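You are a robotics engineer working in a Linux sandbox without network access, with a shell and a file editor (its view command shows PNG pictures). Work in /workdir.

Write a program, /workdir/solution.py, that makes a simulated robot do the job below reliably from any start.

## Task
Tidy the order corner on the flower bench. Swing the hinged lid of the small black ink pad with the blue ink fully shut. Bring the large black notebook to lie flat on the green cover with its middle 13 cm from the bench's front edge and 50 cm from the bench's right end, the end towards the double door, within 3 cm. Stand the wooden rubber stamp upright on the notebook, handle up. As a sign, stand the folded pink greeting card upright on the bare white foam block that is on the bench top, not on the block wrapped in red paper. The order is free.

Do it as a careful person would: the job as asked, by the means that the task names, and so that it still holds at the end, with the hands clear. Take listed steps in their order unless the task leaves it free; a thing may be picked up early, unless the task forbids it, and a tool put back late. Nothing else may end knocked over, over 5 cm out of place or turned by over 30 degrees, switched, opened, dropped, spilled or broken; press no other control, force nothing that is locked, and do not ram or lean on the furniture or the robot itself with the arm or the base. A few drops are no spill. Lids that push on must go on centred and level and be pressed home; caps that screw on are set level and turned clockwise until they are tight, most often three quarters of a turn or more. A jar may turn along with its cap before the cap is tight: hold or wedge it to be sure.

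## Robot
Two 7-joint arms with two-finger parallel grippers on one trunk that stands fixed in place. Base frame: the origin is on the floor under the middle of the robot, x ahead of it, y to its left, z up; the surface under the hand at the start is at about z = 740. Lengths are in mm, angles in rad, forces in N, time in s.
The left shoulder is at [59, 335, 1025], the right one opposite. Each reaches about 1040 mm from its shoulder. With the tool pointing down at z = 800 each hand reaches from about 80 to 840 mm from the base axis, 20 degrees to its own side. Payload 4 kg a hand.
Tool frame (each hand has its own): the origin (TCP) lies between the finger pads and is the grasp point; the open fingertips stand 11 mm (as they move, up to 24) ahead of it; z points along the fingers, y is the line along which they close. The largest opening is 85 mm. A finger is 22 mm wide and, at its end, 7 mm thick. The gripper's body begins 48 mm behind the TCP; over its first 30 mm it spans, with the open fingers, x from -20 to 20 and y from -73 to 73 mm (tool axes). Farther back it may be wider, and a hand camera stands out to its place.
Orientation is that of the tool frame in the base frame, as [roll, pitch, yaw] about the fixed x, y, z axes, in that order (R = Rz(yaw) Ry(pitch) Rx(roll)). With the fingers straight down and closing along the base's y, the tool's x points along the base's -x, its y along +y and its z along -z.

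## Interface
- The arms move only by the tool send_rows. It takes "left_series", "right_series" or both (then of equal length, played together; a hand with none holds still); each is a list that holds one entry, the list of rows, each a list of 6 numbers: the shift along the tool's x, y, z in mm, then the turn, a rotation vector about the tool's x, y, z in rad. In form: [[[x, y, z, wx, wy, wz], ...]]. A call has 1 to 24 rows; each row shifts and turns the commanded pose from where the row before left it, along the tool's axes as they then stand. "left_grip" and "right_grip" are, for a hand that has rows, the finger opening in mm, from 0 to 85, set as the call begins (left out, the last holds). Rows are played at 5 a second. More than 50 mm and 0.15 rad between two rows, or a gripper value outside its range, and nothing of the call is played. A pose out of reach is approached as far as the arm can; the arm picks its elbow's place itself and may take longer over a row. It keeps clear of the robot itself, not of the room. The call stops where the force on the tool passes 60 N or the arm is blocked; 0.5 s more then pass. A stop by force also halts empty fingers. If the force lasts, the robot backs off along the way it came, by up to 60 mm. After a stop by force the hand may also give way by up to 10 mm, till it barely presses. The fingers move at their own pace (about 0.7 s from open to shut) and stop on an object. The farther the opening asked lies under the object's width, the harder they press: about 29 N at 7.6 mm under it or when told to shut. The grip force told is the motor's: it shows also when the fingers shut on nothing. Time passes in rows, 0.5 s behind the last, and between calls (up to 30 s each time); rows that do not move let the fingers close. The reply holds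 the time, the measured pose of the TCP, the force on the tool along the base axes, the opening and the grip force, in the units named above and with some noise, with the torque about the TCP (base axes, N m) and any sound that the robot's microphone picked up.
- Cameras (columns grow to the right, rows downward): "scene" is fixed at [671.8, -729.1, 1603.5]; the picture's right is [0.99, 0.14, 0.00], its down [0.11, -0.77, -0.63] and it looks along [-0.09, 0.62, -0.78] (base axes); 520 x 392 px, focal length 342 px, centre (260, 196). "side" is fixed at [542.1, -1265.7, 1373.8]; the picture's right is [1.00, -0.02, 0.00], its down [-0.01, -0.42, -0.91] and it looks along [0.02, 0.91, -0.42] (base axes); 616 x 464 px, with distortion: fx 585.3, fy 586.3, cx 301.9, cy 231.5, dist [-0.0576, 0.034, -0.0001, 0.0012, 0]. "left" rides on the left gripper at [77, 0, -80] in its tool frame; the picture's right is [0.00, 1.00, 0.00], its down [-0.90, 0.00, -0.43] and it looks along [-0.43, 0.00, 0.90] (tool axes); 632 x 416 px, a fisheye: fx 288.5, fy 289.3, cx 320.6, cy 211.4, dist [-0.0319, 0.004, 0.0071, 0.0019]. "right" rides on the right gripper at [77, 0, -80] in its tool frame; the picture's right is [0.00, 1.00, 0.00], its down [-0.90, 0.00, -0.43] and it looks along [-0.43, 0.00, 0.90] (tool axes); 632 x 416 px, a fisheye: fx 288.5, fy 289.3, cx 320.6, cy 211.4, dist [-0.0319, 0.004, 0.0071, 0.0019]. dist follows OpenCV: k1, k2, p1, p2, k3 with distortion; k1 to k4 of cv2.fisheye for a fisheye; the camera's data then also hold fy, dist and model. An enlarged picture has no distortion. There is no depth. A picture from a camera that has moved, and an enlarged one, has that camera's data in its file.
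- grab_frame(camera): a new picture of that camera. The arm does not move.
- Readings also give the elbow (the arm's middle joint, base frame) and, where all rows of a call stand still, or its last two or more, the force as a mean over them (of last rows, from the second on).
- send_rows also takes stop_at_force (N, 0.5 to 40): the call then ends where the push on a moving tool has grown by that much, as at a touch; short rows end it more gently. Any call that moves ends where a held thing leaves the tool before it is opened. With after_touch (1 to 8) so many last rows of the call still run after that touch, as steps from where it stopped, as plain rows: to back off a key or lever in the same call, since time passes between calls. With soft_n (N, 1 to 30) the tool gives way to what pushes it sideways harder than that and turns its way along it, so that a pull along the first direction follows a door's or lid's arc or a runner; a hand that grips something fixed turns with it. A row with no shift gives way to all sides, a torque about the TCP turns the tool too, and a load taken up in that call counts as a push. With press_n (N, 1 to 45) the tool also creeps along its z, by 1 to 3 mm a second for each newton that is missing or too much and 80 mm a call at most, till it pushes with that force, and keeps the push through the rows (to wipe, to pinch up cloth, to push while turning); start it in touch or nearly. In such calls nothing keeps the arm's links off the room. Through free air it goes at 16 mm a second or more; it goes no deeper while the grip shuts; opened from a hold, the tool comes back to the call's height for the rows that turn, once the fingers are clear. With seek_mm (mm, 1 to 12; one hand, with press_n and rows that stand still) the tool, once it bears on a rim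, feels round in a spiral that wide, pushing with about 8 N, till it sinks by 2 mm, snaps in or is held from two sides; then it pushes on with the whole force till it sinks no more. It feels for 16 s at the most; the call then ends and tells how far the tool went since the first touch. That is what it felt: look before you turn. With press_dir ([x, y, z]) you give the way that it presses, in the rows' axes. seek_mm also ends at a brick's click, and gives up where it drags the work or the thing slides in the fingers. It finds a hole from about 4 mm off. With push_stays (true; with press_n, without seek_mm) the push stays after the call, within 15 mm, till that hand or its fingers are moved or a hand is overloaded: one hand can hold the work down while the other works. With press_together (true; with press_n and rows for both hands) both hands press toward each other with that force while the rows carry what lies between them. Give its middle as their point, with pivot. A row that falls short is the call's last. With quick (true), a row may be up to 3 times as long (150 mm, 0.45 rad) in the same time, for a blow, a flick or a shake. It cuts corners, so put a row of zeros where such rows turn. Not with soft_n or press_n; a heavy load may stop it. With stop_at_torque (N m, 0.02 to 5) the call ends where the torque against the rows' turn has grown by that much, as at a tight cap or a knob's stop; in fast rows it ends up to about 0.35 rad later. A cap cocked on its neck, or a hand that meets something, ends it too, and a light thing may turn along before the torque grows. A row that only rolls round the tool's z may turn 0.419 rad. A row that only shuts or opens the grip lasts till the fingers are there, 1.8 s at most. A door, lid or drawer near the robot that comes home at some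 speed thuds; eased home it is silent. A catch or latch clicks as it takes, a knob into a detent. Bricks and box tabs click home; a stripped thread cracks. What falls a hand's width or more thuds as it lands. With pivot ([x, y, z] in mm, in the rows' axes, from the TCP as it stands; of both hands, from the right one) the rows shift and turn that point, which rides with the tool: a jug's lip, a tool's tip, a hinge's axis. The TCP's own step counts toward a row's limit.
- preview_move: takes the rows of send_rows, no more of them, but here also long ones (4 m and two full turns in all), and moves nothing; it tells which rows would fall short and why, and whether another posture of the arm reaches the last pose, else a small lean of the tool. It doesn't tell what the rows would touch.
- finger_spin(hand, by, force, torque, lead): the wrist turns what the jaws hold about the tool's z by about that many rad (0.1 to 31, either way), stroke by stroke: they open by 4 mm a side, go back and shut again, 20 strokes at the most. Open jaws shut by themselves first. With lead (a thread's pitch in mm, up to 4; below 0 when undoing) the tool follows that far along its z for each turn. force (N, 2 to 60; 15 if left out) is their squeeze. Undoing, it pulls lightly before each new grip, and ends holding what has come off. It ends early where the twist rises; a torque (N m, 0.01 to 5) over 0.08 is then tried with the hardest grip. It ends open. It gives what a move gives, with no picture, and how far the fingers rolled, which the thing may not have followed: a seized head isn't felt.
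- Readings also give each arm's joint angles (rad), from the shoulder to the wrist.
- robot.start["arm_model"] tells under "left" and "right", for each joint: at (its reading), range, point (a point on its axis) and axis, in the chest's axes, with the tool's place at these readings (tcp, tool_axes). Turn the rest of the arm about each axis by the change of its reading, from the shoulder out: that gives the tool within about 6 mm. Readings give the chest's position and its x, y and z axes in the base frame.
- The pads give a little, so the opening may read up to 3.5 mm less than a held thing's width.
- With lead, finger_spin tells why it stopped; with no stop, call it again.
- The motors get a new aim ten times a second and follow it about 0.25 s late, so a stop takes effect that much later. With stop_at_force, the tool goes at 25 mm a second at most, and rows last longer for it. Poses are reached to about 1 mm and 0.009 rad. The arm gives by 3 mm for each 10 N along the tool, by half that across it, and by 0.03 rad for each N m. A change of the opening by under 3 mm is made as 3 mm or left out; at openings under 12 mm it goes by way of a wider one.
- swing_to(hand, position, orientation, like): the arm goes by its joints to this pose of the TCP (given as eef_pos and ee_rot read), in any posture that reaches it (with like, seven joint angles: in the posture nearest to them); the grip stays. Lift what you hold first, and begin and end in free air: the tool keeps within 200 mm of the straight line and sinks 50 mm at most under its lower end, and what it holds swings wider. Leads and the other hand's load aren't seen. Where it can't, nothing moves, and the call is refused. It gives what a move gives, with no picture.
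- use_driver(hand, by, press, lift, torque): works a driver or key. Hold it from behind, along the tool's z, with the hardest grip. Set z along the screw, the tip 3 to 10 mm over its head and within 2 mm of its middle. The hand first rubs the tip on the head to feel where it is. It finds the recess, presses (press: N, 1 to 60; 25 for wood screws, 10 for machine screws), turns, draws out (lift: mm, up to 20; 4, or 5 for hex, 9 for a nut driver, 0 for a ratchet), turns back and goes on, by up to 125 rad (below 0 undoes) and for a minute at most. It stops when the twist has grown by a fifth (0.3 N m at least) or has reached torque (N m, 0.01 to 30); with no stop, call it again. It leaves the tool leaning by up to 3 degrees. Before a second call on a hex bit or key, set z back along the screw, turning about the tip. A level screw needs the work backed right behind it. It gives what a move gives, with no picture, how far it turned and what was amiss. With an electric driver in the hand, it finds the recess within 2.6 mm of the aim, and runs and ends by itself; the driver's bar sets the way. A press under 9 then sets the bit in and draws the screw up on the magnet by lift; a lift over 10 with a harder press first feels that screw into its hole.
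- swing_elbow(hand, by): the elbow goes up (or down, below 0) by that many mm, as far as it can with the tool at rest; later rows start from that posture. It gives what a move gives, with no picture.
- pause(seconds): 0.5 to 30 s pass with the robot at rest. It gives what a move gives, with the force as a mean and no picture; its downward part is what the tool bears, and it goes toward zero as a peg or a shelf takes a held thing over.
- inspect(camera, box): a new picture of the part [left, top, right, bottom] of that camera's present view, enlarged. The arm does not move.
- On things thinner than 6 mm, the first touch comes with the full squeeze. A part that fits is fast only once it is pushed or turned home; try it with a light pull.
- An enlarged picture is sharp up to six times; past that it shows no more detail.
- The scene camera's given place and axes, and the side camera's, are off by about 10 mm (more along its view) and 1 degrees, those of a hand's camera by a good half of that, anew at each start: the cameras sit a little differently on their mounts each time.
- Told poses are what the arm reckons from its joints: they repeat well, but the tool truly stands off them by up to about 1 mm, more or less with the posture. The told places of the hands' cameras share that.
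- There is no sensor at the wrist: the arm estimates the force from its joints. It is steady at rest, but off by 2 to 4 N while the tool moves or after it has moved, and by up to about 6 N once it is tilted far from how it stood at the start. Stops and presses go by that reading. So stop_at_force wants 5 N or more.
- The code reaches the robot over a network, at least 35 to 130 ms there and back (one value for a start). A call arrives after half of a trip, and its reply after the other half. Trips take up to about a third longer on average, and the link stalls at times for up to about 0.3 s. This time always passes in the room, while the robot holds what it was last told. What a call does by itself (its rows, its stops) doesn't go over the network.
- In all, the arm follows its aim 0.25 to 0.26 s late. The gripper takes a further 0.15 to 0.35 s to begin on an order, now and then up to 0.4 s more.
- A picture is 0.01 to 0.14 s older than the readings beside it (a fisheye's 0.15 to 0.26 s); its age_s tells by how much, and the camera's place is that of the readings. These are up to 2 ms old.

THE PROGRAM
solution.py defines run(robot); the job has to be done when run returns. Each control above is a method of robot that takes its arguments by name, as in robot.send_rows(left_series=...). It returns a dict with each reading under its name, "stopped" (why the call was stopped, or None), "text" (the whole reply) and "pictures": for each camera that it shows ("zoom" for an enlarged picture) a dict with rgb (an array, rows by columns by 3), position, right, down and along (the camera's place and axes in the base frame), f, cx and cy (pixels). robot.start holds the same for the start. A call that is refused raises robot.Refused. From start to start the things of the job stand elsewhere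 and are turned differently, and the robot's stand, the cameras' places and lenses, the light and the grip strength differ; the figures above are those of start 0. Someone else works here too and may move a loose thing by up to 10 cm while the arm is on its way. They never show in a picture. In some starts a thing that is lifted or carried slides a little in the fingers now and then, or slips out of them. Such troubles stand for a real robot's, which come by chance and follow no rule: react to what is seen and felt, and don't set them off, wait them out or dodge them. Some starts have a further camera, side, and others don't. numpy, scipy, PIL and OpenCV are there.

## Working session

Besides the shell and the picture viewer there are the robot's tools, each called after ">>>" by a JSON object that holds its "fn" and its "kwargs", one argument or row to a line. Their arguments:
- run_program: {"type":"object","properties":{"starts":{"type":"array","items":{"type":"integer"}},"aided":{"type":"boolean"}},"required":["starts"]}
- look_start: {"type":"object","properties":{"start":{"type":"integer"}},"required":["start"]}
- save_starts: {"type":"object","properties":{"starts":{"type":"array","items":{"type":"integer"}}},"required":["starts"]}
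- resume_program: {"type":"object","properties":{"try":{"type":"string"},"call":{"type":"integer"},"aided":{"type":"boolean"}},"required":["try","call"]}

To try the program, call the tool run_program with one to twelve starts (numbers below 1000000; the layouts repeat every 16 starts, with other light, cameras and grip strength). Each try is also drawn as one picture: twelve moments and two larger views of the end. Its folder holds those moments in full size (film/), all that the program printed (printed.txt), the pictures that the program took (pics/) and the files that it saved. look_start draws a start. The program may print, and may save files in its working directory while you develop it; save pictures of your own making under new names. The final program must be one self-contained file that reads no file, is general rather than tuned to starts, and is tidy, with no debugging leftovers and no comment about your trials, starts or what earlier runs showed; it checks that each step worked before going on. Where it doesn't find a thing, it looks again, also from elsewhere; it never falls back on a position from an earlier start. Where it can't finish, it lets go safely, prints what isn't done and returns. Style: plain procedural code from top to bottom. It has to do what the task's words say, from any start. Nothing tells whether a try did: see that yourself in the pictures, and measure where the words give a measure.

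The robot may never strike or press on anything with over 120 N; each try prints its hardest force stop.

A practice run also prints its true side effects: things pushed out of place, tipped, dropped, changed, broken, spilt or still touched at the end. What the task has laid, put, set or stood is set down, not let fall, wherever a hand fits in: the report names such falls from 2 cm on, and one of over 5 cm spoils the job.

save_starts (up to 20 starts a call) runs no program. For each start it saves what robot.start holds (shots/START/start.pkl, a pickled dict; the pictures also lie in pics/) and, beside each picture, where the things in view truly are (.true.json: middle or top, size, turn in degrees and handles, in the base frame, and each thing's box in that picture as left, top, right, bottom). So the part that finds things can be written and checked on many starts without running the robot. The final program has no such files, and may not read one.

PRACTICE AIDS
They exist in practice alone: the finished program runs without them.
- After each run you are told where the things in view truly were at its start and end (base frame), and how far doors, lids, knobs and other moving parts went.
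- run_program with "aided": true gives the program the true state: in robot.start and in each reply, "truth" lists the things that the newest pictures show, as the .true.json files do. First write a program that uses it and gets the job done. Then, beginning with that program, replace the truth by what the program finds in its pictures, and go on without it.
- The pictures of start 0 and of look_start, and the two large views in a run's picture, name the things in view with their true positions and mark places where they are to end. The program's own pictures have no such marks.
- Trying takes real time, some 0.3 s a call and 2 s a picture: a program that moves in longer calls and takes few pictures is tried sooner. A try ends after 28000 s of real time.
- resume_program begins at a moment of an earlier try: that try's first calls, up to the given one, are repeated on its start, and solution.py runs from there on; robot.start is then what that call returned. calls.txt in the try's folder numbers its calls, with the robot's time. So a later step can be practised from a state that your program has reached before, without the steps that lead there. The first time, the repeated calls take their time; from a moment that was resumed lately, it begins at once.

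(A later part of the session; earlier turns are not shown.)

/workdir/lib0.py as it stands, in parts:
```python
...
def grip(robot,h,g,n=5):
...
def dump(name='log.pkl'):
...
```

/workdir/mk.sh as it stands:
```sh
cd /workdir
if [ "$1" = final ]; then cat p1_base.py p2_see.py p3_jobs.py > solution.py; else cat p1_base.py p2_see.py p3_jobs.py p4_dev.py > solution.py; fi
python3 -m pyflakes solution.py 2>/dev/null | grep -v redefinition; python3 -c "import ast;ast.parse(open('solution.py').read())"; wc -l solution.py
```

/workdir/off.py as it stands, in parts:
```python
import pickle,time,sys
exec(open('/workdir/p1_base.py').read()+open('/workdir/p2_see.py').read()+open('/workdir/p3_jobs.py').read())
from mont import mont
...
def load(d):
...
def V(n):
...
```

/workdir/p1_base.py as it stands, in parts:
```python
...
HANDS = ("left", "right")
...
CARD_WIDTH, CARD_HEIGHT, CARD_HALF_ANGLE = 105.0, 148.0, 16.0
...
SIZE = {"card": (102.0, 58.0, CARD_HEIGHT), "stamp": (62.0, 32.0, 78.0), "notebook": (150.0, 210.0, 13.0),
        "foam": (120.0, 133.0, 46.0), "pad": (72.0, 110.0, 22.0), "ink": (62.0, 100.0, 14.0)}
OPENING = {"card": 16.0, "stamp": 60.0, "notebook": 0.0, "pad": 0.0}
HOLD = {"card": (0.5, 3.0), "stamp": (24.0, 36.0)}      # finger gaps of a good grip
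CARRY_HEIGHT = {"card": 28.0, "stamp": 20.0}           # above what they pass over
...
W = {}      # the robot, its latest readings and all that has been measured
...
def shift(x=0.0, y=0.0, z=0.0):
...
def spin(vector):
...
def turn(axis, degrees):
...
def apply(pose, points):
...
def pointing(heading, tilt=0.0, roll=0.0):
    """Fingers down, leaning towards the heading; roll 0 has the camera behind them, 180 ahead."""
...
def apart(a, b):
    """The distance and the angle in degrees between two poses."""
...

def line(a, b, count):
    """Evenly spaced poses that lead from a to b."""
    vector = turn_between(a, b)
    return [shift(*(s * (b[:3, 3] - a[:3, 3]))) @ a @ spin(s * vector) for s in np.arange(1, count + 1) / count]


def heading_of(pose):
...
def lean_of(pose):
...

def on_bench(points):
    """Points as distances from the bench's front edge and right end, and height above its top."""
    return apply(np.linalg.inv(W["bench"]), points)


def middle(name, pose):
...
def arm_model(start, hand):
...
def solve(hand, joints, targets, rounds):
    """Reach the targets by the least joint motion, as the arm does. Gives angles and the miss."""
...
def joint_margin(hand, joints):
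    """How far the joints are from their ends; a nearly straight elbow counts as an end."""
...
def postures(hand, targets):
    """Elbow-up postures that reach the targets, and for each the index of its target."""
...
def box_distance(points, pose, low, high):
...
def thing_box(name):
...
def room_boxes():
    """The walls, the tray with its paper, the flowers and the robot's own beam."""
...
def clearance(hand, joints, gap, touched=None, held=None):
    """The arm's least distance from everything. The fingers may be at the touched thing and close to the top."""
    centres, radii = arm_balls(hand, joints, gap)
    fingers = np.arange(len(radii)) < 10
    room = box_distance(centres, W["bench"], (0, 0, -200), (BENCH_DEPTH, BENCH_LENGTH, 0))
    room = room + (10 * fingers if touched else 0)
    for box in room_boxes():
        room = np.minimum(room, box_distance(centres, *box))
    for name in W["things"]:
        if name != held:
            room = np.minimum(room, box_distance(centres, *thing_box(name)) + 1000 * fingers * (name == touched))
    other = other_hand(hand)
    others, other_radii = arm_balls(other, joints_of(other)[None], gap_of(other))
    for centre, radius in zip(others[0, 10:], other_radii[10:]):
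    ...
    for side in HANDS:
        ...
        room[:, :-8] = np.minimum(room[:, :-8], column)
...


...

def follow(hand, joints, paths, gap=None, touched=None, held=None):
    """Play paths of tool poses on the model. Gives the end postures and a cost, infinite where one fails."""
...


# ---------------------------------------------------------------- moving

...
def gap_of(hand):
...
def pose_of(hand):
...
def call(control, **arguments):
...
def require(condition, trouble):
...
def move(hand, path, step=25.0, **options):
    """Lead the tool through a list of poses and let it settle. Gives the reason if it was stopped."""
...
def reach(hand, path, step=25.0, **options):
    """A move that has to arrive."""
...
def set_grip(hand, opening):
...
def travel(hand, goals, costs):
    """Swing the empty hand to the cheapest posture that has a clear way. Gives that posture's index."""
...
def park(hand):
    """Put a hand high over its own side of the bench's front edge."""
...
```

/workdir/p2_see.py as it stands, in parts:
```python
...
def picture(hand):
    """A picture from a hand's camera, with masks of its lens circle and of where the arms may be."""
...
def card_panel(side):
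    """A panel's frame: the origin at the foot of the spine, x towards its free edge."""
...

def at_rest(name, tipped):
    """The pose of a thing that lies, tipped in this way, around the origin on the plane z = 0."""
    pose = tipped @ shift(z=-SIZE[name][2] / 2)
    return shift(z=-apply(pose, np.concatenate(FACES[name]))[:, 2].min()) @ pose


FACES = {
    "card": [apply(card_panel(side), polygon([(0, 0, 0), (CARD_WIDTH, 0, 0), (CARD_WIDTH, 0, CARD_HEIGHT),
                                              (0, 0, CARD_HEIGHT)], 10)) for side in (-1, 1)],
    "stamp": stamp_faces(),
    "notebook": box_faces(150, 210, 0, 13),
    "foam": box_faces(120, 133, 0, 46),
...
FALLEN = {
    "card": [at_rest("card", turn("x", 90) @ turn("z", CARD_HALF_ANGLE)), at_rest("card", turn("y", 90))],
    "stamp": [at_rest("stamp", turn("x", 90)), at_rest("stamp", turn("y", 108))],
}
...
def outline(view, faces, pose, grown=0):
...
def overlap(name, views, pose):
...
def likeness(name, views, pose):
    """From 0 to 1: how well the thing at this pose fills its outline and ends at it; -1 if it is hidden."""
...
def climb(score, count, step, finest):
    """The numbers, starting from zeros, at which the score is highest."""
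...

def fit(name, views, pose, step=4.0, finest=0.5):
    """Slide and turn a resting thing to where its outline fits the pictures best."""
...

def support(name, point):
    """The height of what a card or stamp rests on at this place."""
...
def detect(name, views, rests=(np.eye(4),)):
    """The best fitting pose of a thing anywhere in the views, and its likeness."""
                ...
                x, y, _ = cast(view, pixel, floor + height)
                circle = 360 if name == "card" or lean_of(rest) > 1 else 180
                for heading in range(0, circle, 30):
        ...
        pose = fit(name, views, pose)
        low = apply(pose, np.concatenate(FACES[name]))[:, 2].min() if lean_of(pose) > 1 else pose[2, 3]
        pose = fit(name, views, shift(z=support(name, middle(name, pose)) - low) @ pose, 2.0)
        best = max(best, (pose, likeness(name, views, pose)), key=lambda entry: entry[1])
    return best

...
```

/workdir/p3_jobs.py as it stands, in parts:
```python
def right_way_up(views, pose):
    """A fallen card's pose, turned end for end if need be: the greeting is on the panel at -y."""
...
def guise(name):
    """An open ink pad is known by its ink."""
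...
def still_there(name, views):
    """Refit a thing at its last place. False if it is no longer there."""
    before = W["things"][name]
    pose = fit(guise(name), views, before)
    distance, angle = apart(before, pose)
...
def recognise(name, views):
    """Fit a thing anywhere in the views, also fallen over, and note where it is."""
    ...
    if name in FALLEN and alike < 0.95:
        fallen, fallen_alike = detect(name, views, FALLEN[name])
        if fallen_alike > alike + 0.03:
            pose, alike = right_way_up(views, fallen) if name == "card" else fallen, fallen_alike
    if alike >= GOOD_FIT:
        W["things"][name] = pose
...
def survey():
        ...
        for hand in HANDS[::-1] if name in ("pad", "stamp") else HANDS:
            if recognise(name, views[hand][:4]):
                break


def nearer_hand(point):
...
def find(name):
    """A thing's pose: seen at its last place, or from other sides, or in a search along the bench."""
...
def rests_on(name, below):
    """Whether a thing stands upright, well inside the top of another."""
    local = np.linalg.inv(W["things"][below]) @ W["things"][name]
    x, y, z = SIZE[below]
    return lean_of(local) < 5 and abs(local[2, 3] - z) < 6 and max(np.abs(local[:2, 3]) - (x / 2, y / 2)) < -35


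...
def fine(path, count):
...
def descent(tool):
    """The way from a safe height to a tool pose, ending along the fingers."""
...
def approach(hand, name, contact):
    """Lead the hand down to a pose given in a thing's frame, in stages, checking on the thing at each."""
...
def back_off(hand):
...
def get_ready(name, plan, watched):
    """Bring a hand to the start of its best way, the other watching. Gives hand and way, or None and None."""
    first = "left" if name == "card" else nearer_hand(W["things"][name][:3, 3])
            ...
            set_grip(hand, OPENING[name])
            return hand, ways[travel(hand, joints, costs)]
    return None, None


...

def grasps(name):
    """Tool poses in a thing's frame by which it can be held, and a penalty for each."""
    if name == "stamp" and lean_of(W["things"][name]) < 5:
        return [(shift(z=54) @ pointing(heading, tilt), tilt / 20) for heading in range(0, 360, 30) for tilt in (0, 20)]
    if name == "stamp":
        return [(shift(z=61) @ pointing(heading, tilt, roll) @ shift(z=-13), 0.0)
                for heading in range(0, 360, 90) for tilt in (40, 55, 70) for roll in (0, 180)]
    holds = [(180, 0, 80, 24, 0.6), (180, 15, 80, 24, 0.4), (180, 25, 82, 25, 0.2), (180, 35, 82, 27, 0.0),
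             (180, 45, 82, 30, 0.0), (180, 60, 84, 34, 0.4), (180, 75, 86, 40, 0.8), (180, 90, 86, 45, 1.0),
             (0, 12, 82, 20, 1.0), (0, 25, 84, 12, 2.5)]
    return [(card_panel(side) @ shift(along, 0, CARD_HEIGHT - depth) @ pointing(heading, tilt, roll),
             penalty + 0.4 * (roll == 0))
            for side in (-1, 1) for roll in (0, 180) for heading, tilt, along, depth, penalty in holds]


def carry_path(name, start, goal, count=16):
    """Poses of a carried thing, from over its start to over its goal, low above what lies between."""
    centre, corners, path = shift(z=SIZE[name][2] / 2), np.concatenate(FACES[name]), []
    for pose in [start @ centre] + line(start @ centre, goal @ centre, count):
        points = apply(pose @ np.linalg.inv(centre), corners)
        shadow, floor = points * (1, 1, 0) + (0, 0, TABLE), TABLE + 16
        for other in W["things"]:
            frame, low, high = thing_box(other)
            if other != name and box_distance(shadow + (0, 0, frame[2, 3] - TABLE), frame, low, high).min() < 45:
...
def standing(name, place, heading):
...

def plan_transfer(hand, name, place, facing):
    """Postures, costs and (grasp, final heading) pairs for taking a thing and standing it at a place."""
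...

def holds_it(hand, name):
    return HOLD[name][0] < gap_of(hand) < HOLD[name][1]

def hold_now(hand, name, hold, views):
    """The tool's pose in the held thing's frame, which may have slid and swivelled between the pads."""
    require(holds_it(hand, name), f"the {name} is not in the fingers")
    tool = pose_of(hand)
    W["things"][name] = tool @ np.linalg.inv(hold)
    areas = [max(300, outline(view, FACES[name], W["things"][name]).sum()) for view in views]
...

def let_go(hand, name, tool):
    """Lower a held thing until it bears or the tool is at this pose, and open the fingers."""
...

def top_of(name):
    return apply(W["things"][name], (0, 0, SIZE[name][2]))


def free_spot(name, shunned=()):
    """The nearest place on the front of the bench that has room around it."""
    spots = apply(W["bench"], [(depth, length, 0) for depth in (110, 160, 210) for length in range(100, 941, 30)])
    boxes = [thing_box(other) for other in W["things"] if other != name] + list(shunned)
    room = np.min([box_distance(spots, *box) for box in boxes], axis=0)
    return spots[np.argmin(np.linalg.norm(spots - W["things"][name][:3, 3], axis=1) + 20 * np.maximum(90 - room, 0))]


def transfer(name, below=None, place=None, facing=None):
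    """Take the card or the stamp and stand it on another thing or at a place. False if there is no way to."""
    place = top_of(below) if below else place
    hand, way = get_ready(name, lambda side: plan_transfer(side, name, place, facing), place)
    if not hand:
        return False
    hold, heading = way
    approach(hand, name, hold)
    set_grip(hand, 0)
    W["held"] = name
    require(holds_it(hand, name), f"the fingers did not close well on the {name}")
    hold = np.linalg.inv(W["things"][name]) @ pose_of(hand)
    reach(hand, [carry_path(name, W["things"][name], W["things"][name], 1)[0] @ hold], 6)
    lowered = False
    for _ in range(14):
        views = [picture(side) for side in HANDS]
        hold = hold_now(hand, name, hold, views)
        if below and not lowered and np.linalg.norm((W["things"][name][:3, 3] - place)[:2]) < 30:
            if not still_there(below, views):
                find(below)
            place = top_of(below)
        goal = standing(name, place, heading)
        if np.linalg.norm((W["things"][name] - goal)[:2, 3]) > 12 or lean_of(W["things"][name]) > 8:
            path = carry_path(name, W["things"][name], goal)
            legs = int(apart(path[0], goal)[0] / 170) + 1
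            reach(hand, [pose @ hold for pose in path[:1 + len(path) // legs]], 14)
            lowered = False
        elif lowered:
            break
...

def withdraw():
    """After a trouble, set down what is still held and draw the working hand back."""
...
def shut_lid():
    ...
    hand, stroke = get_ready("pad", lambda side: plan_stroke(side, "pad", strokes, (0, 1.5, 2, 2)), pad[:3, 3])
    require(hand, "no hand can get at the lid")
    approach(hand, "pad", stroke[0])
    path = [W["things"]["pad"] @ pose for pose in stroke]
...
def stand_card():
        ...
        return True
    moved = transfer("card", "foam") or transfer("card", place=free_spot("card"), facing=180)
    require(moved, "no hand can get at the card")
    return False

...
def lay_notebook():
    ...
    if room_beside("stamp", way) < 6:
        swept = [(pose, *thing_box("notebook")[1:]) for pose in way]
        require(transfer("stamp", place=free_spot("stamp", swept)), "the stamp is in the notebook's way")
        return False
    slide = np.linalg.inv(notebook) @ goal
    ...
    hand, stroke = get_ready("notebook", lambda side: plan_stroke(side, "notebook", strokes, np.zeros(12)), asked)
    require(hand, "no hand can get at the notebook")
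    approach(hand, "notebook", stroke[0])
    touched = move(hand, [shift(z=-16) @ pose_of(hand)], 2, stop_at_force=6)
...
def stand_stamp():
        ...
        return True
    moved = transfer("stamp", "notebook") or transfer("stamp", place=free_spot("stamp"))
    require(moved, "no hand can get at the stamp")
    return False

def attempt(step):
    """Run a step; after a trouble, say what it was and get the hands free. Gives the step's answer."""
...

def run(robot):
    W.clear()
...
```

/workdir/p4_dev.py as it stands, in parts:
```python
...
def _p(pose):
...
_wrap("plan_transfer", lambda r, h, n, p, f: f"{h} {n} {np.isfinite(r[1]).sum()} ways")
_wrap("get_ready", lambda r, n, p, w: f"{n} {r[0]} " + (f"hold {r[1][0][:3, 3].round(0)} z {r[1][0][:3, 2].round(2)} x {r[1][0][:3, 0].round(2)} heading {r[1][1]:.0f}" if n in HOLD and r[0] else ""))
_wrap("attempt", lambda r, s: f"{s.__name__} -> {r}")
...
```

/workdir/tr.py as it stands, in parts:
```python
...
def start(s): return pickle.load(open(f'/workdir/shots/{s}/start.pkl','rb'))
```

View /workdir/v/a.png

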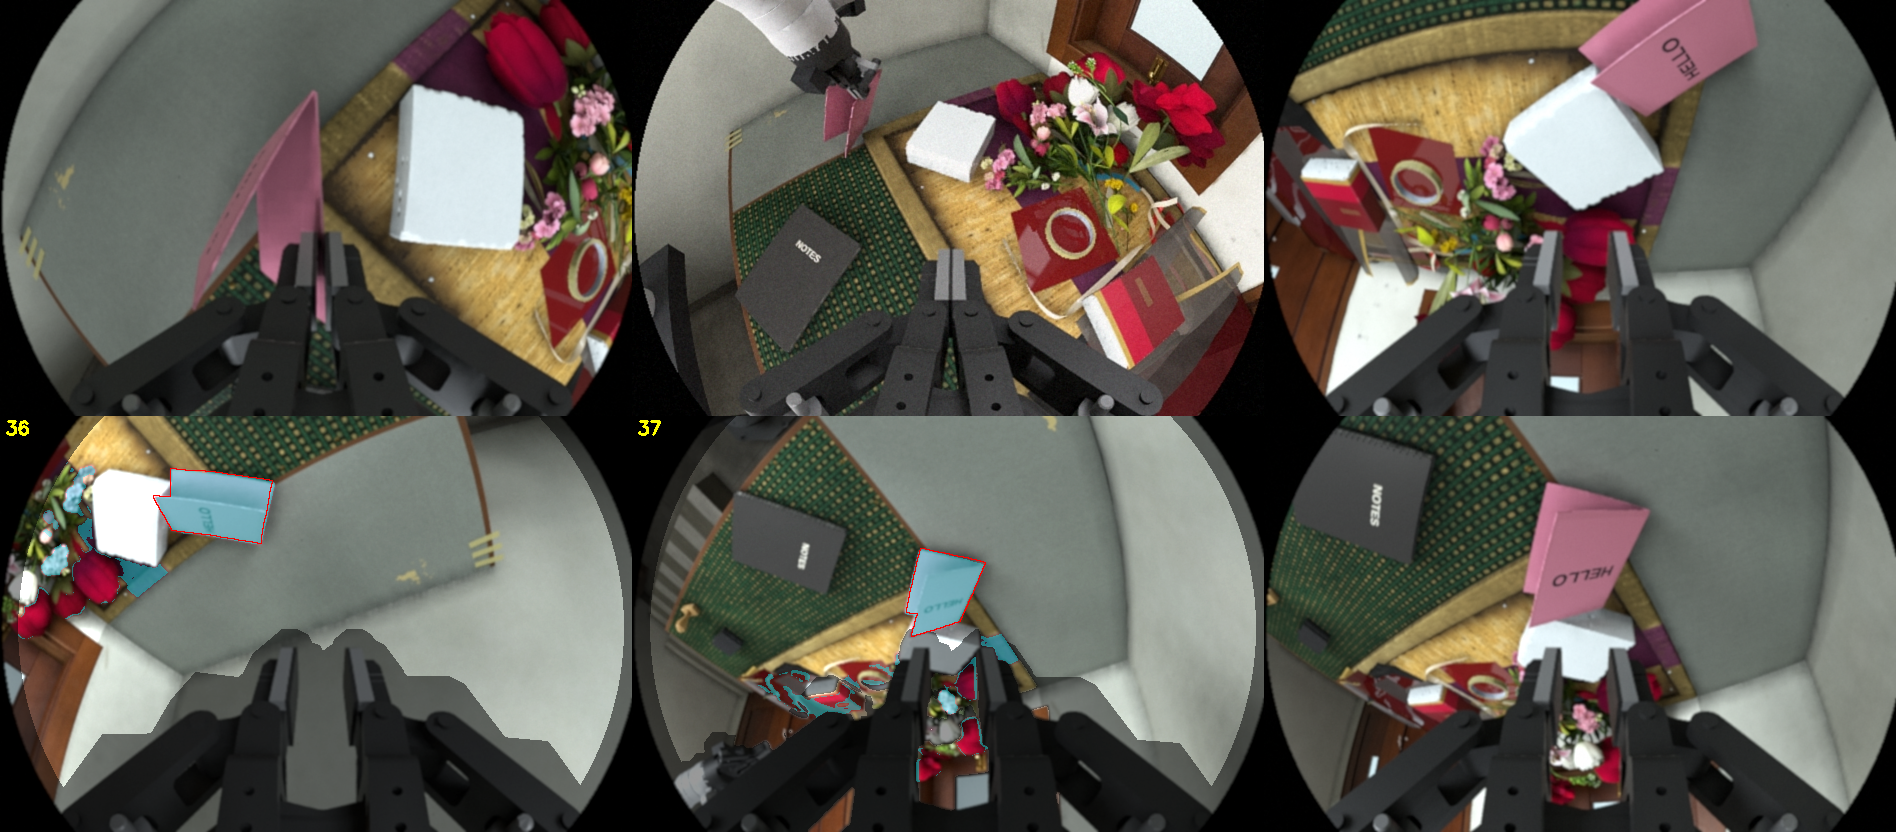

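```bash
cd /workdir; nproc; cat > t_map.py <<'E'
from off import *
import off as o
load('runs/010_start101'); V(39); base=dict(W['things']); W['at work']=None; W['lid angle']=0
class Fake:
    def swing_to(self,hand,position,like,orientation): return {'stopped':None,hand+'_joint angles':like,hand+'_eef_pos':position,hand+'_ee_rot':orientation}
    def pause(self,seconds): return {}
    def send_rows(self,**a): return {k[:-4]+'finger_gap':v for k,v in a.items() if k.endswith('grip')}
W['robot']=Fake(); park('left'); park('right')
print(W['arm']['left']['range'].round(2).tolist())
W['things']['notebook']=shift(512,25,740)@turn('z',-60)
def holds_all():
    out=[]
    for side in(-1,1):
        for roll in(0,180):
            for tilt,h in ((30,122),(45,118),(60,114),(75,108),(90,108),(90,78),(75,78),(60,78),(105,60),(120,40),(135,30),(150,26)):
                out.append((card_panel(side)@shift(85,0,h)@pointing(180,tilt,roll),tilt,h))
    return out
H=holds_all()
def grip_ok(hand,start,gap=24):
    holds=np.array([h for h,_,_ in H]); d=[descent(start@h) for h in holds]
    hold,j=postures(hand,np.array([p[0] for p in d]))
    if not len(hold): return set()
    _,c=follow(hand,j,np.array([fine(p,3) for p in d])[hold],gap,touched='card')
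    return {H[i][1:] for i in hold[np.isfinite(c)]}
for xy in [(480,350),(520,560),(620,500),(640,300),(733,402),(760,520),(740,240)]:
    row=[]
    for h in range(0,360,30):
        cell=''
        for flip in (0,1):
            rest=FALLEN['card'][0]@(shift(z=148)@turn('x',180) if flip else np.eye(4))
            s=W['things']['card']=shift(*xy,740)@turn('z',h)@rest
            g=grip_ok('left',s)|grip_ok('right',s)
            cell+='#' if any(t<=90 for t,_ in g) else '+' if g else '.'
        row.append(cell)
    print(xy,*row)
print('open side heading: ',*['%d'%h for h in range(0,360,30)], heading_of(FALLEN['card'][0]))
E
time python3 t_map.py
```

```text
2
[[-3.05, 3.05], [-2.2, 2.2], [-3.05, 3.05], [0.03, 2.53], [-3.05, 3.05], [-2.04, 2.04], [-3.05, 3.05]]
(480, 350) #+ .. .. +# ## #+ ## ## ## ## ## #+
(520, 560) #+ .. .. .. +# +# ## ## ## ## ## #+
(620, 500) .. .. .. .. +# +# ## ## ## ## #+ #+
(640, 300) .. .. +# ## ## ## ## ## ## ## #+ #+
(733, 402) .. .. .. +# +# +# .. #+ #+ #+ .. ..
(760, 520) .. .. .. .. +# +# ## ## #+ #+ .. ..
(740, 240) .. .. .. +# +# +# .. #+ #+ #+ .. ..
open side heading:  0 30 60 90 120 150 180 210 240 270 300 330 1.0060045072828987e-15
real	0m35.636s
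user	0m35.469s
sys	0m0.184s
```

```bash
cd /workdir; mkdir -p old && cp p1_base.py p2_see.py p3_jobs.py p4_dev.py old/ && python3 - <<'E'
def sub(s,old,new):
    assert s.count(old)==1,(s.count(old),old); return s.replace(old,new)
s=open('p1_base.py').read()
s=sub(s,'OPENING = {"card": 16.0,','OPENING = {"card": 20.0,')
s=sub(s,'''def on_bench(points):''','''def fallen(pose):
    return lean_of(pose) > 20


def on_bench(points):''')
open('p1_base.py','w').write(s)

s=open('p2_see.py').read()
s=sub(s,s[s.index('def fit(name'):s.index('def support(')],'''def fit(name, views, pose, step=4.0, finest=0.5, askew=False):
    """Slide and turn a resting thing to where its outline fits best; one that may lie askew is also raised and tipped."""
    centre = middle(name, pose)
    cost = sum(outline(view, FACES[name], pose).sum() for view in views) / 800 if askew else 0

    def placed(p):
        x, y, about_z, z, about_x, about_y = np.r_[p, 0, 0, 0][:6]
        turned = spin(np.array([about_x, about_y, about_z]) * 2 / max(SIZE[name][:2]))
        return shift(*(centre + (x, y, z))) @ turned @ shift(*-centre) @ pose

    return placed(climb(lambda p: overlap(name, views, placed(p)) - cost * np.linalg.norm(p[3:]),
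                        6 if askew else 3, step, finest))


''')
s=sub(s,'''        best = max(best, (pose, likeness(name, views, pose)), key=lambda entry: entry[1])
''','''        if name == "card" and fallen(pose):
            pose = fit(name, views, pose, askew=True)
        best = max(best, (pose, likeness(name, views, pose)), key=lambda entry: entry[1])
''')
s=sub(s,'''circle = 360 if name == "card" or lean_of(rest) > 1 else 180''','''circle = 360 if name == "card" or fallen(rest) else 180''')
s=sub(s,'''        low = apply(pose, np.concatenate(FACES[name]))[:, 2].min() if lean_of(pose) > 1 else pose[2, 3]
        pose = fit(name, views, shift(z=support(name, middle(name, pose)) - low) @ pose, 2.0)
''','''        pose = fit(name, views, shift(z=support(name, middle(name, pose)) - foot(name, pose)) @ pose, 2.0)
''')
s=sub(s,'''def at_rest(name, tipped):
    """The pose of a thing that lies, tipped in this way, around the origin on the plane z = 0."""
    pose = tipped @ shift(z=-SIZE[name][2] / 2)
    return shift(z=-apply(pose, np.concatenate(FACES[name]))[:, 2].min()) @ pose
''','''def foot(name, pose):
    """The height of a thing's lowest point."""
    return apply(pose, np.concatenate(FACES[name]))[:, 2].min() if lean_of(pose) > 1 else pose[2, 3]


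def at_rest(name, tipped):
    """The pose of a thing that lies, tipped in this way, around the origin on the plane z = 0."""
    pose = tipped @ shift(z=-SIZE[name][2] / 2)
    return shift(z=-foot(name, pose)) @ pose
''')
open('p2_see.py','w').write(s)

s=open('p3_jobs.py').read()
s=sub(s,'pose = fit(guise(name), views, before)','pose = fit(guise(name), views, before, askew=name == "card" and fallen(before))')
s=sub(s,'''        fallen, fallen_alike = detect(name, views, FALLEN[name])
        if fallen_alike > alike + 0.03:
            pose, alike = right_way_up(views, fallen) if name == "card" else fallen, fallen_alike
''','''        lying, lying_alike = detect(name, views, FALLEN[name])
        if lying_alike > alike + 0.03:
            pose, alike = right_way_up(views, lying) if name == "card" else lying, lying_alike
''')
s=sub(s,'''    """Whether a thing stands upright, well inside the top of another."""
    local = np.linalg.inv(W["things"][below]) @ W["things"][name]
    x, y, z = SIZE[below]
    return lean_of(local) < 5 and abs(local[2, 3] - z) < 6 and max(np.abs(local[:2, 3]) - (x / 2, y / 2)) < -35
''','''    """Whether a thing stands upright near the middle of another's top."""
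    local = np.linalg.inv(W["things"][below]) @ W["things"][name]
    return lean_of(local) < 5 and abs(local[2, 3] - SIZE[below][2]) < 6 and np.linalg.norm(local[:2, 3]) < 25
''')
s=sub(s,s[s.index('def grasps(name)'):s.index('def carry_path(')],'''def grasps(name):
    """Tool poses in a thing's frame by which it can be held, and a penalty for each."""
    pose = W["things"][name]
    if name == "stamp" and not fallen(pose):
        return [(shift(z=54) @ pointing(heading, tilt), tilt / 20) for heading in range(0, 360, 30) for tilt in (0, 20)]
    if name == "stamp":
        return [(shift(z=61) @ pointing(heading, tilt, roll) @ shift(z=-13), tilt / 60)
                for heading in range(0, 360, 90) for tilt in (40, 55, 70, 90, 115) for roll in (0, 180)]
    if fallen(pose):
        side = max((-1, 1), key=lambda side: (pose @ card_panel(side))[2, 0])
        holds = [(20, 122), (35, 120), (50, 116), (70, 110), (90, 108), (60, 76), (85, 76)]
        holds += [(180 - tilt, CARD_HEIGHT - height) for tilt, height in holds]
        return [(card_panel(side) @ shift(84, 2 * side, height) @ pointing(180, tilt, roll), tilt / 100)
                for tilt, height in holds for roll in (0, 180)]
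    holds = [(0, 80, 24, 0.6), (15, 80, 24, 0.4), (25, 82, 25, 0.2), (35, 82, 27, 0.0), (45, 82, 30, 0.0),
             (60, 84, 34, 0.4), (75, 86, 40, 0.8), (90, 86, 45, 1.0)]
    holds = [(180, *hold) for hold in holds] + [(0, 12, 82, 20, 1.0), (0, 25, 84, 12, 2.5)]
    return [(card_panel(side) @ shift(along, 0, CARD_HEIGHT - depth) @ pointing(heading, tilt, roll),
             penalty + 0.4 * (roll == 0))
            for side in (-1, 1) for roll in (0, 180) for heading, tilt, along, depth, penalty in holds]


''')
s=sub(s,s[s.index('def plan_transfer('):s.index('def holds_it(')],'''def top_of(name):
    return apply(W["things"][name], (0, 0, SIZE[name][2]))


def free_spots(name, shunned):
    """Three places on the front of the bench, well apart, that are near a thing and have room around them."""
    spots = apply(W["bench"], [(depth, length, 0) for depth in (110, 160, 210, 260) for length in range(100, 1001, 30)])
    boxes = [thing_box(other) for other in W["things"] if other != name] + list(shunned)
    room = np.min([box_distance(spots, *box) for box in boxes + room_boxes()], axis=0)
    costs, chosen = np.linalg.norm(spots - W["things"][name][:3, 3], axis=1) + 20 * np.maximum(90 - room, 0), []
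    for _ in range(3):
        chosen.append(spots[np.argmin(costs)])
        costs[np.linalg.norm(spots - chosen[-1], axis=1) < 110] = np.inf
    return chosen


def destinations(name, below, shunned):
    """Lists of (pose, penalty) to set a thing down in, best kind first: on the thing below, stood aside, laid aside."""
    start = W["things"][name]
    if below:
        yield [(standing(name, top_of(below), heading_of(start) + by), abs(by) / 200) for by in range(-170, 171, 20)]
    spots = list(enumerate(free_spots(name, shunned)))
    yield [(standing(name, spot, heading), rank + abs(heading - 180) / 20 * (name == "card"))
           for rank, spot in spots for heading in range(0, 360, 30)]
    if fallen(start):
        x, y, _ = start[:3, 0 if name == "card" else 2]
        lying = turn("z", -np.degrees(np.arctan2(y, x))) @ shift(*-start[:3, 3]) @ start
        yield [(shift(*spot) @ turn("z", heading) @ at_rest(name, lying), rank + abs(heading - 210) / 20)
               for rank, spot in spots for heading in range(120, 301, 30)]


def plan_transfer(hand, name, below, shunned):
    """Postures, costs and (grasp, goal) pairs for taking a thing to the best kind of destination within reach."""
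    start, gap = W["things"][name], OPENING[name]
    holds, penalties = map(np.array, zip(*grasps(name)))
    descents = [descent(start @ hold) for hold in holds]
    hold, joints = postures(hand, np.array([path[0] for path in descents]))
    gripping, costs = follow(hand, joints, np.array([fine(path, 3) for path in descents])[hold], gap, touched=name)
    for choices in destinations(name, below, shunned) if np.isfinite(costs).any() else ():
        carries = np.array([carry_path(name, start, goal) + [goal] for goal, _ in choices])
        pick, goal = np.nonzero(np.isfinite(costs)[:, None] & np.ones(len(choices), bool))
        paths = carries[goal] @ holds[hold[pick], None]
        paths = np.concatenate([paths, paths[:, -1:] @ shift(z=-40), paths[:, -1:] @ shift(z=-80)], axis=1)
        table = np.full((len(joints), len(choices)), np.inf)
        table[pick, goal] = follow(hand, gripping[pick], paths, gap, touched=name, held=name)[1]
        table += (costs + penalties[hold])[:, None] + [penalty for _, penalty in choices]
        if np.isfinite(table).any():
            return joints, table.min(axis=1), list(zip(holds[hold], carries[table.argmin(axis=1), -1]))
    return joints, costs + np.inf, []


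''')
s=sub(s,s[s.index('def hold_now('):s.index('''    tool = pose_of(hand)
    W["things"][name] = tool''')],'''def hold_now(hand, name, hold, views):
    """The tool's pose in the held thing's frame, which may have slid and swivelled between the pads."""
    require(holds_it(hand, name), f"the {name} is not in the fingers")
''')
a=s.index('def top_of(name):',s.index('def let_go(')); b=s.index('def withdraw(')
s=s[:a]+'''def transfer(name, below=None, shunned=()):
    """Take the card or the stamp and stand it on another thing or, failing that, put it aside for a better grip."""
    place = top_of(below or name)
    hand, (hold, goal) = get_ready(name, lambda side: plan_transfer(side, name, below, shunned), place)
    approach(hand, name, hold)
    set_grip(hand, 0)
    W["held"] = name
    require(holds_it(hand, name), f"the fingers did not close well on the {name}")
    hold = np.linalg.inv(W["things"][name]) @ pose_of(hand)
    reach(hand, [carry_path(name, W["things"][name], W["things"][name], 1)[0] @ hold], 6)
    lowered = False
    for _ in range(14):
        if gap_of(hand) > HOLD[name][1]:    # it has slid and is wedged askew: lift it clear
            reach(hand, [shift(z=CARRY_HEIGHT[name]) @ pose_of(hand)], 5)
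        views = [picture(side) for side in HANDS]
        hold = hold_now(hand, name, hold, views)
        if below and not lowered and max(np.linalg.norm((pose[:3, 3] - place)[:2]) for pose in (goal, W["things"][name])) < 30:
            if not still_there(below, views):
                find(below)
            goal, place = shift(*(top_of(below) - place)) @ goal, top_of(below)
        error = np.linalg.inv(goal) @ W["things"][name]
        if np.linalg.norm((W["things"][name] - goal)[:2, 3]) > 12 or lean_of(error) > 8 or abs(heading_of(error)) > 20:
            path = carry_path(name, W["things"][name], goal)
            legs = int(apart(path[0], goal)[0] / 170) + 1
            reach(hand, [pose @ hold for pose in path[:1 + len(path) // legs]], 14)
            lowered = False
        elif lowered:
            break
        else:
            move(hand, [shift(z=9) @ goal @ hold], 4, stop_at_force=6)
            lowered = True
    else:
        raise RuntimeError(f"the {name} does not come to rest over its place")
    let_go(hand, name, shift(z=-2) @ goal @ hold)
    W["things"][name] = goal
    back_off(hand)


'''+s[b:]
s=sub(s,'''other watching. Gives hand and way, or None and None."""''','''other watching. Gives the hand and the way."""''')
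s=sub(s,'''            return hand, ways[travel(hand, joints, costs)]
    return None, None
''','''            return hand, ways[travel(hand, joints, costs)]
    raise RuntimeError(f"no hand can get at the {name}")
''')
s=sub(s,'''    require(hand, "no hand can get at the lid")
''','')
s=sub(s,'''    require(hand, "no hand can get at the notebook")
''','')
s=sub(s,'''    moved = transfer("card", "foam") or transfer("card", place=free_spot("card"), facing=180)
    require(moved, "no hand can get at the card")
''','''    transfer("card", "foam")
''')
s=sub(s,'''        swept = [(pose, *thing_box("notebook")[1:]) for pose in way]
        require(transfer("stamp", place=free_spot("stamp", swept)), "the stamp is in the notebook's way")
''','''        transfer("stamp", shunned=[(pose, *thing_box("notebook")[1:]) for pose in way])
''')
s=sub(s,'''    moved = transfer("stamp", "notebook") or transfer("stamp", place=free_spot("stamp"))
    require(moved, "no hand can get at the stamp")
''','''    transfer("stamp", "notebook")
''')
open('p3_jobs.py','w').write(s)

s=open('p1_base.py').read()
s=sub(s,s[s.index('def follow('):s.index('# ---------------------------------------------------------------- moving')],'''def follow(hand, joints, paths, gap, touched, held=None):
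    """Play paths of tool poses on the model. Gives the end postures and a cost, infinite where one fails."""
    joints, margin, room = joints.copy(), joint_margin(hand, joints), np.full(len(joints), 200.0)
    for k in range(paths.shape[1]):
        live = np.flatnonzero((margin > 0.08) & (room > 6))
        if len(live):
            after, miss = solve(hand, joints[live], paths[live, k], 3)
            smooth = (miss < 2e-3) & (np.abs(after - joints[live]).max(axis=1) < 0.7)
            margin[live] = np.minimum(margin[live], np.where(smooth, joint_margin(hand, after), -1))
            room[live] = np.minimum(room[live], clearance(hand, after, gap, touched, held))
            joints[live] = after
    cost = 0.4 / np.clip(margin, 0.01, 0.5) + 20 / np.clip(room, 1, 50)
    return joints, np.where((margin > 0.08) & (room > 6), cost, np.inf)


''')
open('p1_base.py','w').write(s)

s=open('p4_dev.py').read()
s=sub(s,'''{way[1]:.0f}''' if False else '''heading {r[1][1]:.0f}" if n in HOLD and r[0] else ""))''','''goal {_p(r[1][1])}" if n in HOLD else ""))''')
open('p4_dev.py','w').write(s)
E
sh mk.sh
cat > t_plan.py <<'E'
from off import *
mode=sys.argv[1]; N=int(sys.argv[2])
load('runs/008_start10'); V(18); base=dict(W['things']); bench=W['bench']; rng=np.random.default_rng(int(sys.argv[3]))
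W['at work']=None; W['lid angle']=0
class Fake:
    def swing_to(self,hand,position,like,orientation): return {'stopped':None,hand+'_joint angles':like,hand+'_eef_pos':position,hand+'_ee_rot':orientation}
    def pause(self,seconds): return {}
    def send_rows(self,**a): return {k[:-4]+'finger_gap':v for k,v in a.items() if k.endswith('grip')}
W['robot']=Fake(); good=0; T=time.time()
for k in range(N):
    V(0); W['lid angle']=0
    off=shift(*rng.choice([-50,0,50],2)*[0.5,1]-[25,0]); W['bench']=off@bench; W['things']={n:off@p for n,p in base.items()}
    name='card' if 'card' in mode else 'stamp'; rest=np.eye(4)
    if 'fall' in mode:
        rest=FALLEN[name][int(mode[-1])]
        if name=='card' and rng.random()<.5: rest=rest@shift(z=148)@turn('x',180)
    W['things']['notebook']=off@(shift(500,-20,740) if name=='card' else shift(512,-30,740))@turn('z',-60)
    if name=='stamp': W['things']['card']=off@shift(859,276,786)
    while 1:
        h=rng.uniform(-180,180)
        if name=='card': xy=(rng.uniform(430,690),rng.uniform(200,600)) if 'fall' not in mode else (rng.uniform(460,800),rng.uniform(200,560))
        else: xy=(rng.uniform(405,690),rng.uniform(-515,-170 if 'fall' not in mode else 0))
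        pose=off@shift(*xy,740)@turn('z',h)@rest
        if 'fall' in mode: pose=shift(z=max(support(name,middle(name,pose))-740,12*(box_distance(middle(name,pose)*[1,1,0]+[0,0,745],*room_boxes()[2])<20)))@pose
        pts=apply(pose,np.concatenate(FACES[name]))
        if box_distance(pts,*thing_box('pad')).min()>12 and box_distance(pts,*thing_box('foam')).min()>5: break
    W['things'][name]=pose; below='foam' if name=='card' else 'notebook'; t0=time.time(); out=[]
    for step in range(4):
        try:
            hand,way=get_ready(name,lambda s:plan_transfer(s,name,below,()),top_of(below))
        except RuntimeError as e: out.append('ERR '+str(e)[:12]); break
        W['things'][name]=way[1]
        if rests_on(name,below): out.append('OK '+hand[0]); good+=1; break
        out.append('%s %s h%.0f'%('lay' if fallen(way[1]) else 'stand',hand[0],heading_of(way[1]))); park(hand)
    if len(sys.argv)>4 or not out[-1].startswith('OK') or len(out)>2: print(off[:2,3],np.round(xy),round(h),out,'%.0fs'%(time.time()-t0),flush=True)
print(mode,'good',good,'of',N,'%.0fs'%(time.time()-T))
E
(python3 t_plan.py cardfall0 40 1 > v/o1.txt 2>&1 &  python3 t_plan.py stampfall0 15 1; python3 t_plan.py stampfall1 10 1; wait); cat v/o1.txt
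```

```text
1315 solution.py
[-50. -50.] [ 413. -127.] 18 ['ERR no hand can '] 1s
[-25.   0.] [ 583. -115.] -138 ['ERR no hand can '] 1s
[0. 0.] [588. -76.] -158 ['ERR no hand can '] 1s
[  0. -50.] [ 587. -100.] -103 ['ERR no hand can '] 1s
stampfall0 good 11 of 15 23s
[-50. -50.] [ 413. -127.] 18 ['ERR no hand can '] 1s
[-25.   0.] [ 583. -115.] -138 ['ERR no hand can '] 1s
[0. 0.] [588. -76.] -158 ['ERR no hand can '] 1s
stampfall1 good 7 of 10 15s
[-25.   0.] [469. 471.] 18 ['ERR no hand can '] 1s
[-25.  50.] [468. 442.] 32 ['ERR no hand can '] 1s
[-25. -50.] [462. 294.] -37 ['lay l h-60', 'lay l h-90', 'OK l'] 6s
[-25.   0.] [589. 461.] 48 ['ERR no hand can '] 1s
[-25.   0.] [745. 462.] 31 ['ERR no hand can '] 1s
[-25.   0.] [497. 273.] -48 ['lay l h-60', 'lay l h-90', 'OK l'] 5s
[ 0. 50.] [663. 530.] 93 ['ERR no hand can '] 1s
[-50. -50.] [560. 477.] 103 ['ERR no hand can '] 1s
[  0. -50.] [791. 425.] -40 ['ERR no hand can '] 1s
[  0. -50.] [582. 431.] 93 ['ERR no hand can '] 1s
[-25.   0.] [466. 378.] 1 ['lay r h-60', 'lay l h-90', 'OK l'] 5s
[0. 0.] [469. 361.] 94 ['ERR no hand can '] 1s
[-50.   0.] [753. 464.] 38 ['ERR no hand can '] 1s
[ 0. 50.] [640. 420.] 99 ['ERR no hand can '] 2s
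[-25. -50.] [654. 257.] 63 ['ERR no hand can '] 1s
cardfall0 good 28 of 40 64s
```

```bash
cd /workdir; python3 - <<'E'
def sub(s,old,new):
    assert s.count(old)==1,(s.count(old),old); return s.replace(old,new)
s=open('p1_base.py').read()
s=sub(s,'''            room = np.minimum(room, box_distance(centres, *thing_box(name)) + 1000 * fingers * (name == touched))
''','''            leeway = 1000 if name == touched else 10 if touched and name == "notebook" else 0
            room = np.minimum(room, box_distance(centres, *thing_box(name)) + leeway * fingers)
''')
s=sub(s,"The fingers may be at the touched thing and close to the top.","Fingers at work may touch their thing and be close above what it lies on.")
open('p1_base.py','w').write(s)
E
(python3 t_plan.py card 30 1 > v/o1.txt 2>&1 &  python3 t_plan.py stampfall0 25 1; python3 t_plan.py stampfall1 15 2; python3 t_plan.py stamp 10 2; wait); cat v/o1.txt; sh mk.sh
```

```text
stampfall0 good 25 of 25 37s
[-50.   0.] [ 659. -116.] 4 ['lay r h30', 'lay r h30', 'lay r h30', 'lay r h30'] 8s
stampfall1 good 14 of 15 33s
stamp good 10 of 10 31s
card good 30 of 30 68s
1316 solution.py
```

>>> {"fn": "run_program", "kwargs": {
  "starts": [101],
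  "aided": true
}}

```text
start 101: the program ran to its end; ended at 358 s after 209 calls; force stops 0; side effects: none; picture: runs/011_start101/film.png
truly, at the start (base frame, mm): ink pad lid middle [636.0, -210.0, 788.0], turned to 110.2 degrees (shut 0.0, open 150.0); notebook middle [505.0, 233.0, 746.0], turned -60.0 degrees; green bench cover top [512.0, -24.0, 740.0], turned -90.0 degrees; rubber stamp middle [434.0, -191.0, 779.0], turned 65.0 degrees; greeting card middle [516.0, 567.0, 814.0], turned -124.0 degrees; foam block middle [859.0, 326.0, 763.0], turned -54.0 degrees; ink pad middle [580.0, -210.0, 747.0], turned 0.0 degrees; black paper offcut middle [807.0, -147.0, 744.0], its own corners [[733.0, -90.0, 756.0], [750.0, -205.0, 751.0], [875.0, -229.0, 741.0], [869.0, -65.0, 740.0]], 100% lying open; tool drawer middle [575.0, -148.0, 617.0], slid to 0.0 (shut 0.0, open 300.0); short maroon offcut middle [836.0, -159.0, 742.0], its own corners [[795.0, -131.0, 742.0], [780.0, -206.0, 748.0], [891.0, -234.0, 741.0], [878.0, -65.0, 740.0]], 100% lying open; gold wrapping sheet middle [787.0, -323.0, 747.0], its own corners [[699.0, -251.0, 750.0], [715.0, -412.0, 740.0], [874.0, -398.0, 740.0], [860.0, -234.0, 740.0]], 100% lying open
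truly, at the end (base frame, mm): ink pad lid middle [579.0, -210.0, 760.0], turned to -0.0 degrees (shut 0.0, open 150.0); notebook middle [510.0, 32.0, 746.0], turned -39.0 degrees; green bench cover top [512.0, -24.0, 740.0], turned -90.0 degrees; rubber stamp middle [517.0, 23.0, 792.0], turned 76.0 degrees; greeting card middle [856.0, 316.0, 860.0], turned 168.0 degrees; foam block middle [859.0, 326.0, 763.0], turned -54.0 degrees; ink pad middle [580.0, -210.0, 747.0], turned 0.0 degrees
truly, parts that move: ink pad lid turns from 0 (shut) to 150 (open) degrees: 110.2 at the start, -0 to 110.2 on the way, -0 at the end; tool drawer slides from 0 (shut) to 300 (open) mm: 0 at the start, 0 to 0 on the way, 0 at the end; ribbon drawer slides from 0 (shut) to 300 (open) mm: 0 at the start, 0 to 0 on the way, 0 at the end
All done.
t=358 calls=209 pictures=73
```

```bash
cd /workdir; python3 - <<'E'
def sub(s,old,new):
    assert s.count(old)==1,(s.count(old),old); return s.replace(old,new)
s=open('p3_jobs.py').read()
s=sub(s,s[s.index('def transfer('):s.index('def withdraw(')],'''def carry(hand, name, hold, goal, below):
    """Bring a held thing over its goal in short legs, seeing after each how it hangs, and set it down."""
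    lowered = False
    for _ in range(14):
        if gap_of(hand) > HOLD[name][1]:    # it has slid and is wedged askew: lift it clear
            reach(hand, [shift(z=CARRY_HEIGHT[name]) @ pose_of(hand)], 5)
        views = [picture(side) for side in HANDS]
        hold = hold_now(hand, name, hold, views)
        if below and not lowered and offset(W["things"][name], goal) < 30:
            place = top_of(below)
            if not still_there(below, views):
                find(below)
            goal = shift(*(top_of(below) - place)) @ goal
        error = np.linalg.inv(goal) @ W["things"][name]
        if offset(W["things"][name], goal) > 12 or lean_of(error) > 8 or abs(heading_of(error)) > 20:
            path = carry_path(name, W["things"][name], goal)
            legs = int(offset(path[0], goal) / 170) + 1
            reach(hand, [pose @ hold for pose in path[:1 + len(path) // legs]], 14)
            lowered = False
        elif not lowered:
            move(hand, [shift(z=9) @ goal @ hold], 4, stop_at_force=6)
            lowered = True
        else:
            let_go(hand, name, shift(z=-2) @ goal @ hold)
            W["things"][name] = goal
            return
    raise RuntimeError(f"the {name} does not come to rest over its place")


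def transfer(name, below=None, shunned=()):
    """Take the card or the stamp and stand it on another thing or, failing that, put it aside for a better grip."""
    hand, (hold, goal) = get_ready(name, lambda side: plan_transfer(side, name, below, shunned), top_of(below or name))
    approach(hand, name, hold)
    set_grip(hand, 0)
    W["held"] = name
    require(holds_it(hand, name), f"the fingers did not close well on the {name}")
    start = W["things"][name]
    hold = np.linalg.inv(start) @ pose_of(hand)
    reach(hand, [carry_path(name, start, start, 1)[0] @ hold], 6)
    carry(hand, name, hold, goal, below if below and offset(goal, W["things"][below]) < 10 else None)
    back_off(hand)


''')
s=sub(s,s[s.index('def run(robot):'):],'''def work():
    """Go round the jobs until a round finds nothing to do. Gives those that are not done."""
    jobs = {"shut the ink pad's lid": shut_lid, "stand the card on the foam block": stand_card,
            "lay the notebook in its place": lay_notebook, "stand the stamp on the notebook": stand_stamp}
    if not any(attempt(survey) for _ in range(3)):
        return list(jobs)
    for _ in range(3):
        left, untouched = [], True
        for words, job in jobs.items():
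            W["troubles"] = 0
            for _ in range(5):
                if attempt(job):
                    break
                untouched = False
            else:
                left.append(words)
        if untouched:
            break
    for hand in HANDS:
        attempt(lambda: park(hand))
    return left


def run(robot):
    W.clear()
    W.update({"robot": robot, "reading": dict(robot.start), "things": {}, "gain": {},
              "lid angle": 0, "lid felt shut": False,
              "arm": {hand: arm_model(robot.start, hand) for hand in HANDS},
              "mount": {hand: np.zeros(6) for hand in HANDS},
              "at work": None, "held": None, "troubles": 0, "dice": np.random.default_rng(0)})
    left = work()
    print("Not done: " + "; ".join(left) if left else "All done.")
''')
s=sub(s,'''            if recognise(name, views[hand][:4]):
                break
''','''            if recognise(name, views[hand][:4]):
                break
    return True
''')
open('p3_jobs.py','w').write(s)
s=open('p1_base.py').read()
s=sub(s,'''def line(a, b, count):''','''def offset(a, b):
    """The level distance between two poses."""
    return np.linalg.norm((a - b)[:2, 3])


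def line(a, b, count):''')
open('p1_base.py','w').write(s)
E
cat > p5_resume.py <<'E'

def run(robot):
    D = _pk.load(open("/workdir/runs/010_start101/views.pkl", "rb"))
    W.clear(); W.update(D["W"]); v = D["views"][33]; prev = D["views"][32]["reading"]
    W.update({"robot": robot, "reading": dict(v["reading"]), "things": dict(v["things"]), "lid angle": 0, "lid felt shut": True, "at work": "left", "held": "card", "troubles": 0, "dice": np.random.default_rng(0)})
    W["reading"] = dict(prev); hold = np.linalg.inv(W["things"]["card"]) @ pose_of("left"); W["reading"] = dict(v["reading"])
    call("pause", seconds=0.5)
    def first():
        carry("left", "card", hold, standing("card", top_of("foam"), -178), "foam"); back_off("left")
    try:
        attempt(first)
        for _ in range(6):
            if attempt(stand_card): print("card done"); break
    finally:
        _pk.dump({"views": _VIEWS, "W": {k: v for k, v in W.items() if k not in ("robot", "reading", "dice")}}, open("views.pkl", "wb"))
E
sh mk.sh; cat p5_resume.py >> solution.py; sed -n 86,90p runs/010_start101/calls.txt | cut -c1-150
```

```text
1333 solution.py
86 154.4 s grab_frame
87 159.0 s send_rows
88 159.1 s grab_frame
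89 159.2 s grab_frame
90 160.2 s pause
```

>>> {"fn": "resume_program", "kwargs": {
  "try": "010_start101",
  "call": 87,
  "aided": true
}}

```text
start 101: the program ran to its end; ended at 186 s after 21 calls; force stops 0; side effects: none; picture: runs/012_start101/film.png
truly, at the start (base frame, mm): ink pad lid middle [636.0, -210.0, 788.0], turned to 110.2 degrees (shut 0.0, open 150.0); notebook middle [505.0, 233.0, 746.0], turned -60.0 degrees; green bench cover top [512.0, -24.0, 740.0], turned -90.0 degrees; rubber stamp middle [434.0, -191.0, 779.0], turned 65.0 degrees; greeting card middle [516.0, 567.0, 814.0], turned -124.0 degrees; foam block middle [859.0, 326.0, 763.0], turned -54.0 degrees; ink pad middle [580.0, -210.0, 747.0], turned 0.0 degrees; black paper offcut middle [807.0, -147.0, 744.0], its own corners [[733.0, -90.0, 756.0], [750.0, -205.0, 751.0], [875.0, -229.0, 741.0], [869.0, -65.0, 740.0]], 100% lying open; tool drawer middle [575.0, -148.0, 617.0], slid to 0.0 (shut 0.0, open 300.0); short maroon offcut middle [836.0, -159.0, 742.0], its own corners [[795.0, -131.0, 742.0], [780.0, -206.0, 748.0], [891.0, -234.0, 741.0], [878.0, -65.0, 740.0]], 100% lying open; gold wrapping sheet middle [787.0, -323.0, 747.0], its own corners [[699.0, -251.0, 750.0], [715.0, -412.0, 740.0], [874.0, -398.0, 740.0], [860.0, -234.0, 740.0]], 100% lying open
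truly, at the end (base frame, mm): ink pad lid middle [579.0, -210.0, 760.0], turned to -0.0 degrees (shut 0.0, open 150.0); notebook middle [505.0, 233.0, 746.0], turned -60.0 degrees; green bench cover top [512.0, -24.0, 740.0], turned -90.0 degrees; rubber stamp middle [434.0, -191.0, 779.0], turned 65.0 degrees; greeting card middle [859.0, 317.0, 860.0], turned 167.0 degrees; foam block middle [860.0, 326.0, 763.0], turned -53.0 degrees; black paper offcut middle [807.0, -147.0, 744.0], its own corners [[733.0, -90.0, 756.0], [750.0, -205.0, 751.0], [875.0, -229.0, 741.0], [869.0, -65.0, 740.0]], 100% lying open; bright blossom spray middle [935.0, 219.0, 766.0], turned -90.0 degrees; short maroon offcut middle [836.0, -159.0, 742.0], its own corners [[795.0, -131.0, 742.0], [780.0, -206.0, 748.0], [891.0, -234.0, 741.0], [878.0, -65.0, 740.0]], 100% lying open; red wrapping square middle [926.0, 76.0, 740.0], its own corners [[871.0, 156.0, 740.0], [820.0, 27.0, 740.0], [992.0, -13.0, 740.0], [1023.0, 133.0, 740.0]], 100% lying open; narrow tape roll middle [936.0, 71.0, 747.0], turned -90.0 degrees; free end of the tape middle [941.0, 70.0, 747.0], its own corners [[898.0, 92.0, 741.0], [898.0, 92.0, 752.0], [894.0, 58.0, 753.0], [894.0, 58.0, 741.0]], 34% lying open; rosebud spray middle [999.0, 152.0, 785.0], turned -95.0 degrees; ink pad middle [580.0, -210.0, 747.0], turned 0.0 degrees; wrapped foam block middle [941.0, -100.0, 763.0], turned -98.0 degrees; lily stem middle [1011.0, 121.0, 818.0], turned -93.0 degrees
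truly, parts that move: ink pad lid turns from 0 (shut) to 150 (open) degrees: 110.2 at the start, -0 to 110.2 on the way, -0 at the end; tool drawer slides from 0 (shut) to 300 (open) mm: 0 at the start, 0 to 0 on the way, 0 at the end; ribbon drawer slides from 0 (shut) to 300 (open) mm: 0 at the start, 0 to 0 on the way, 0 at the end
card done
```

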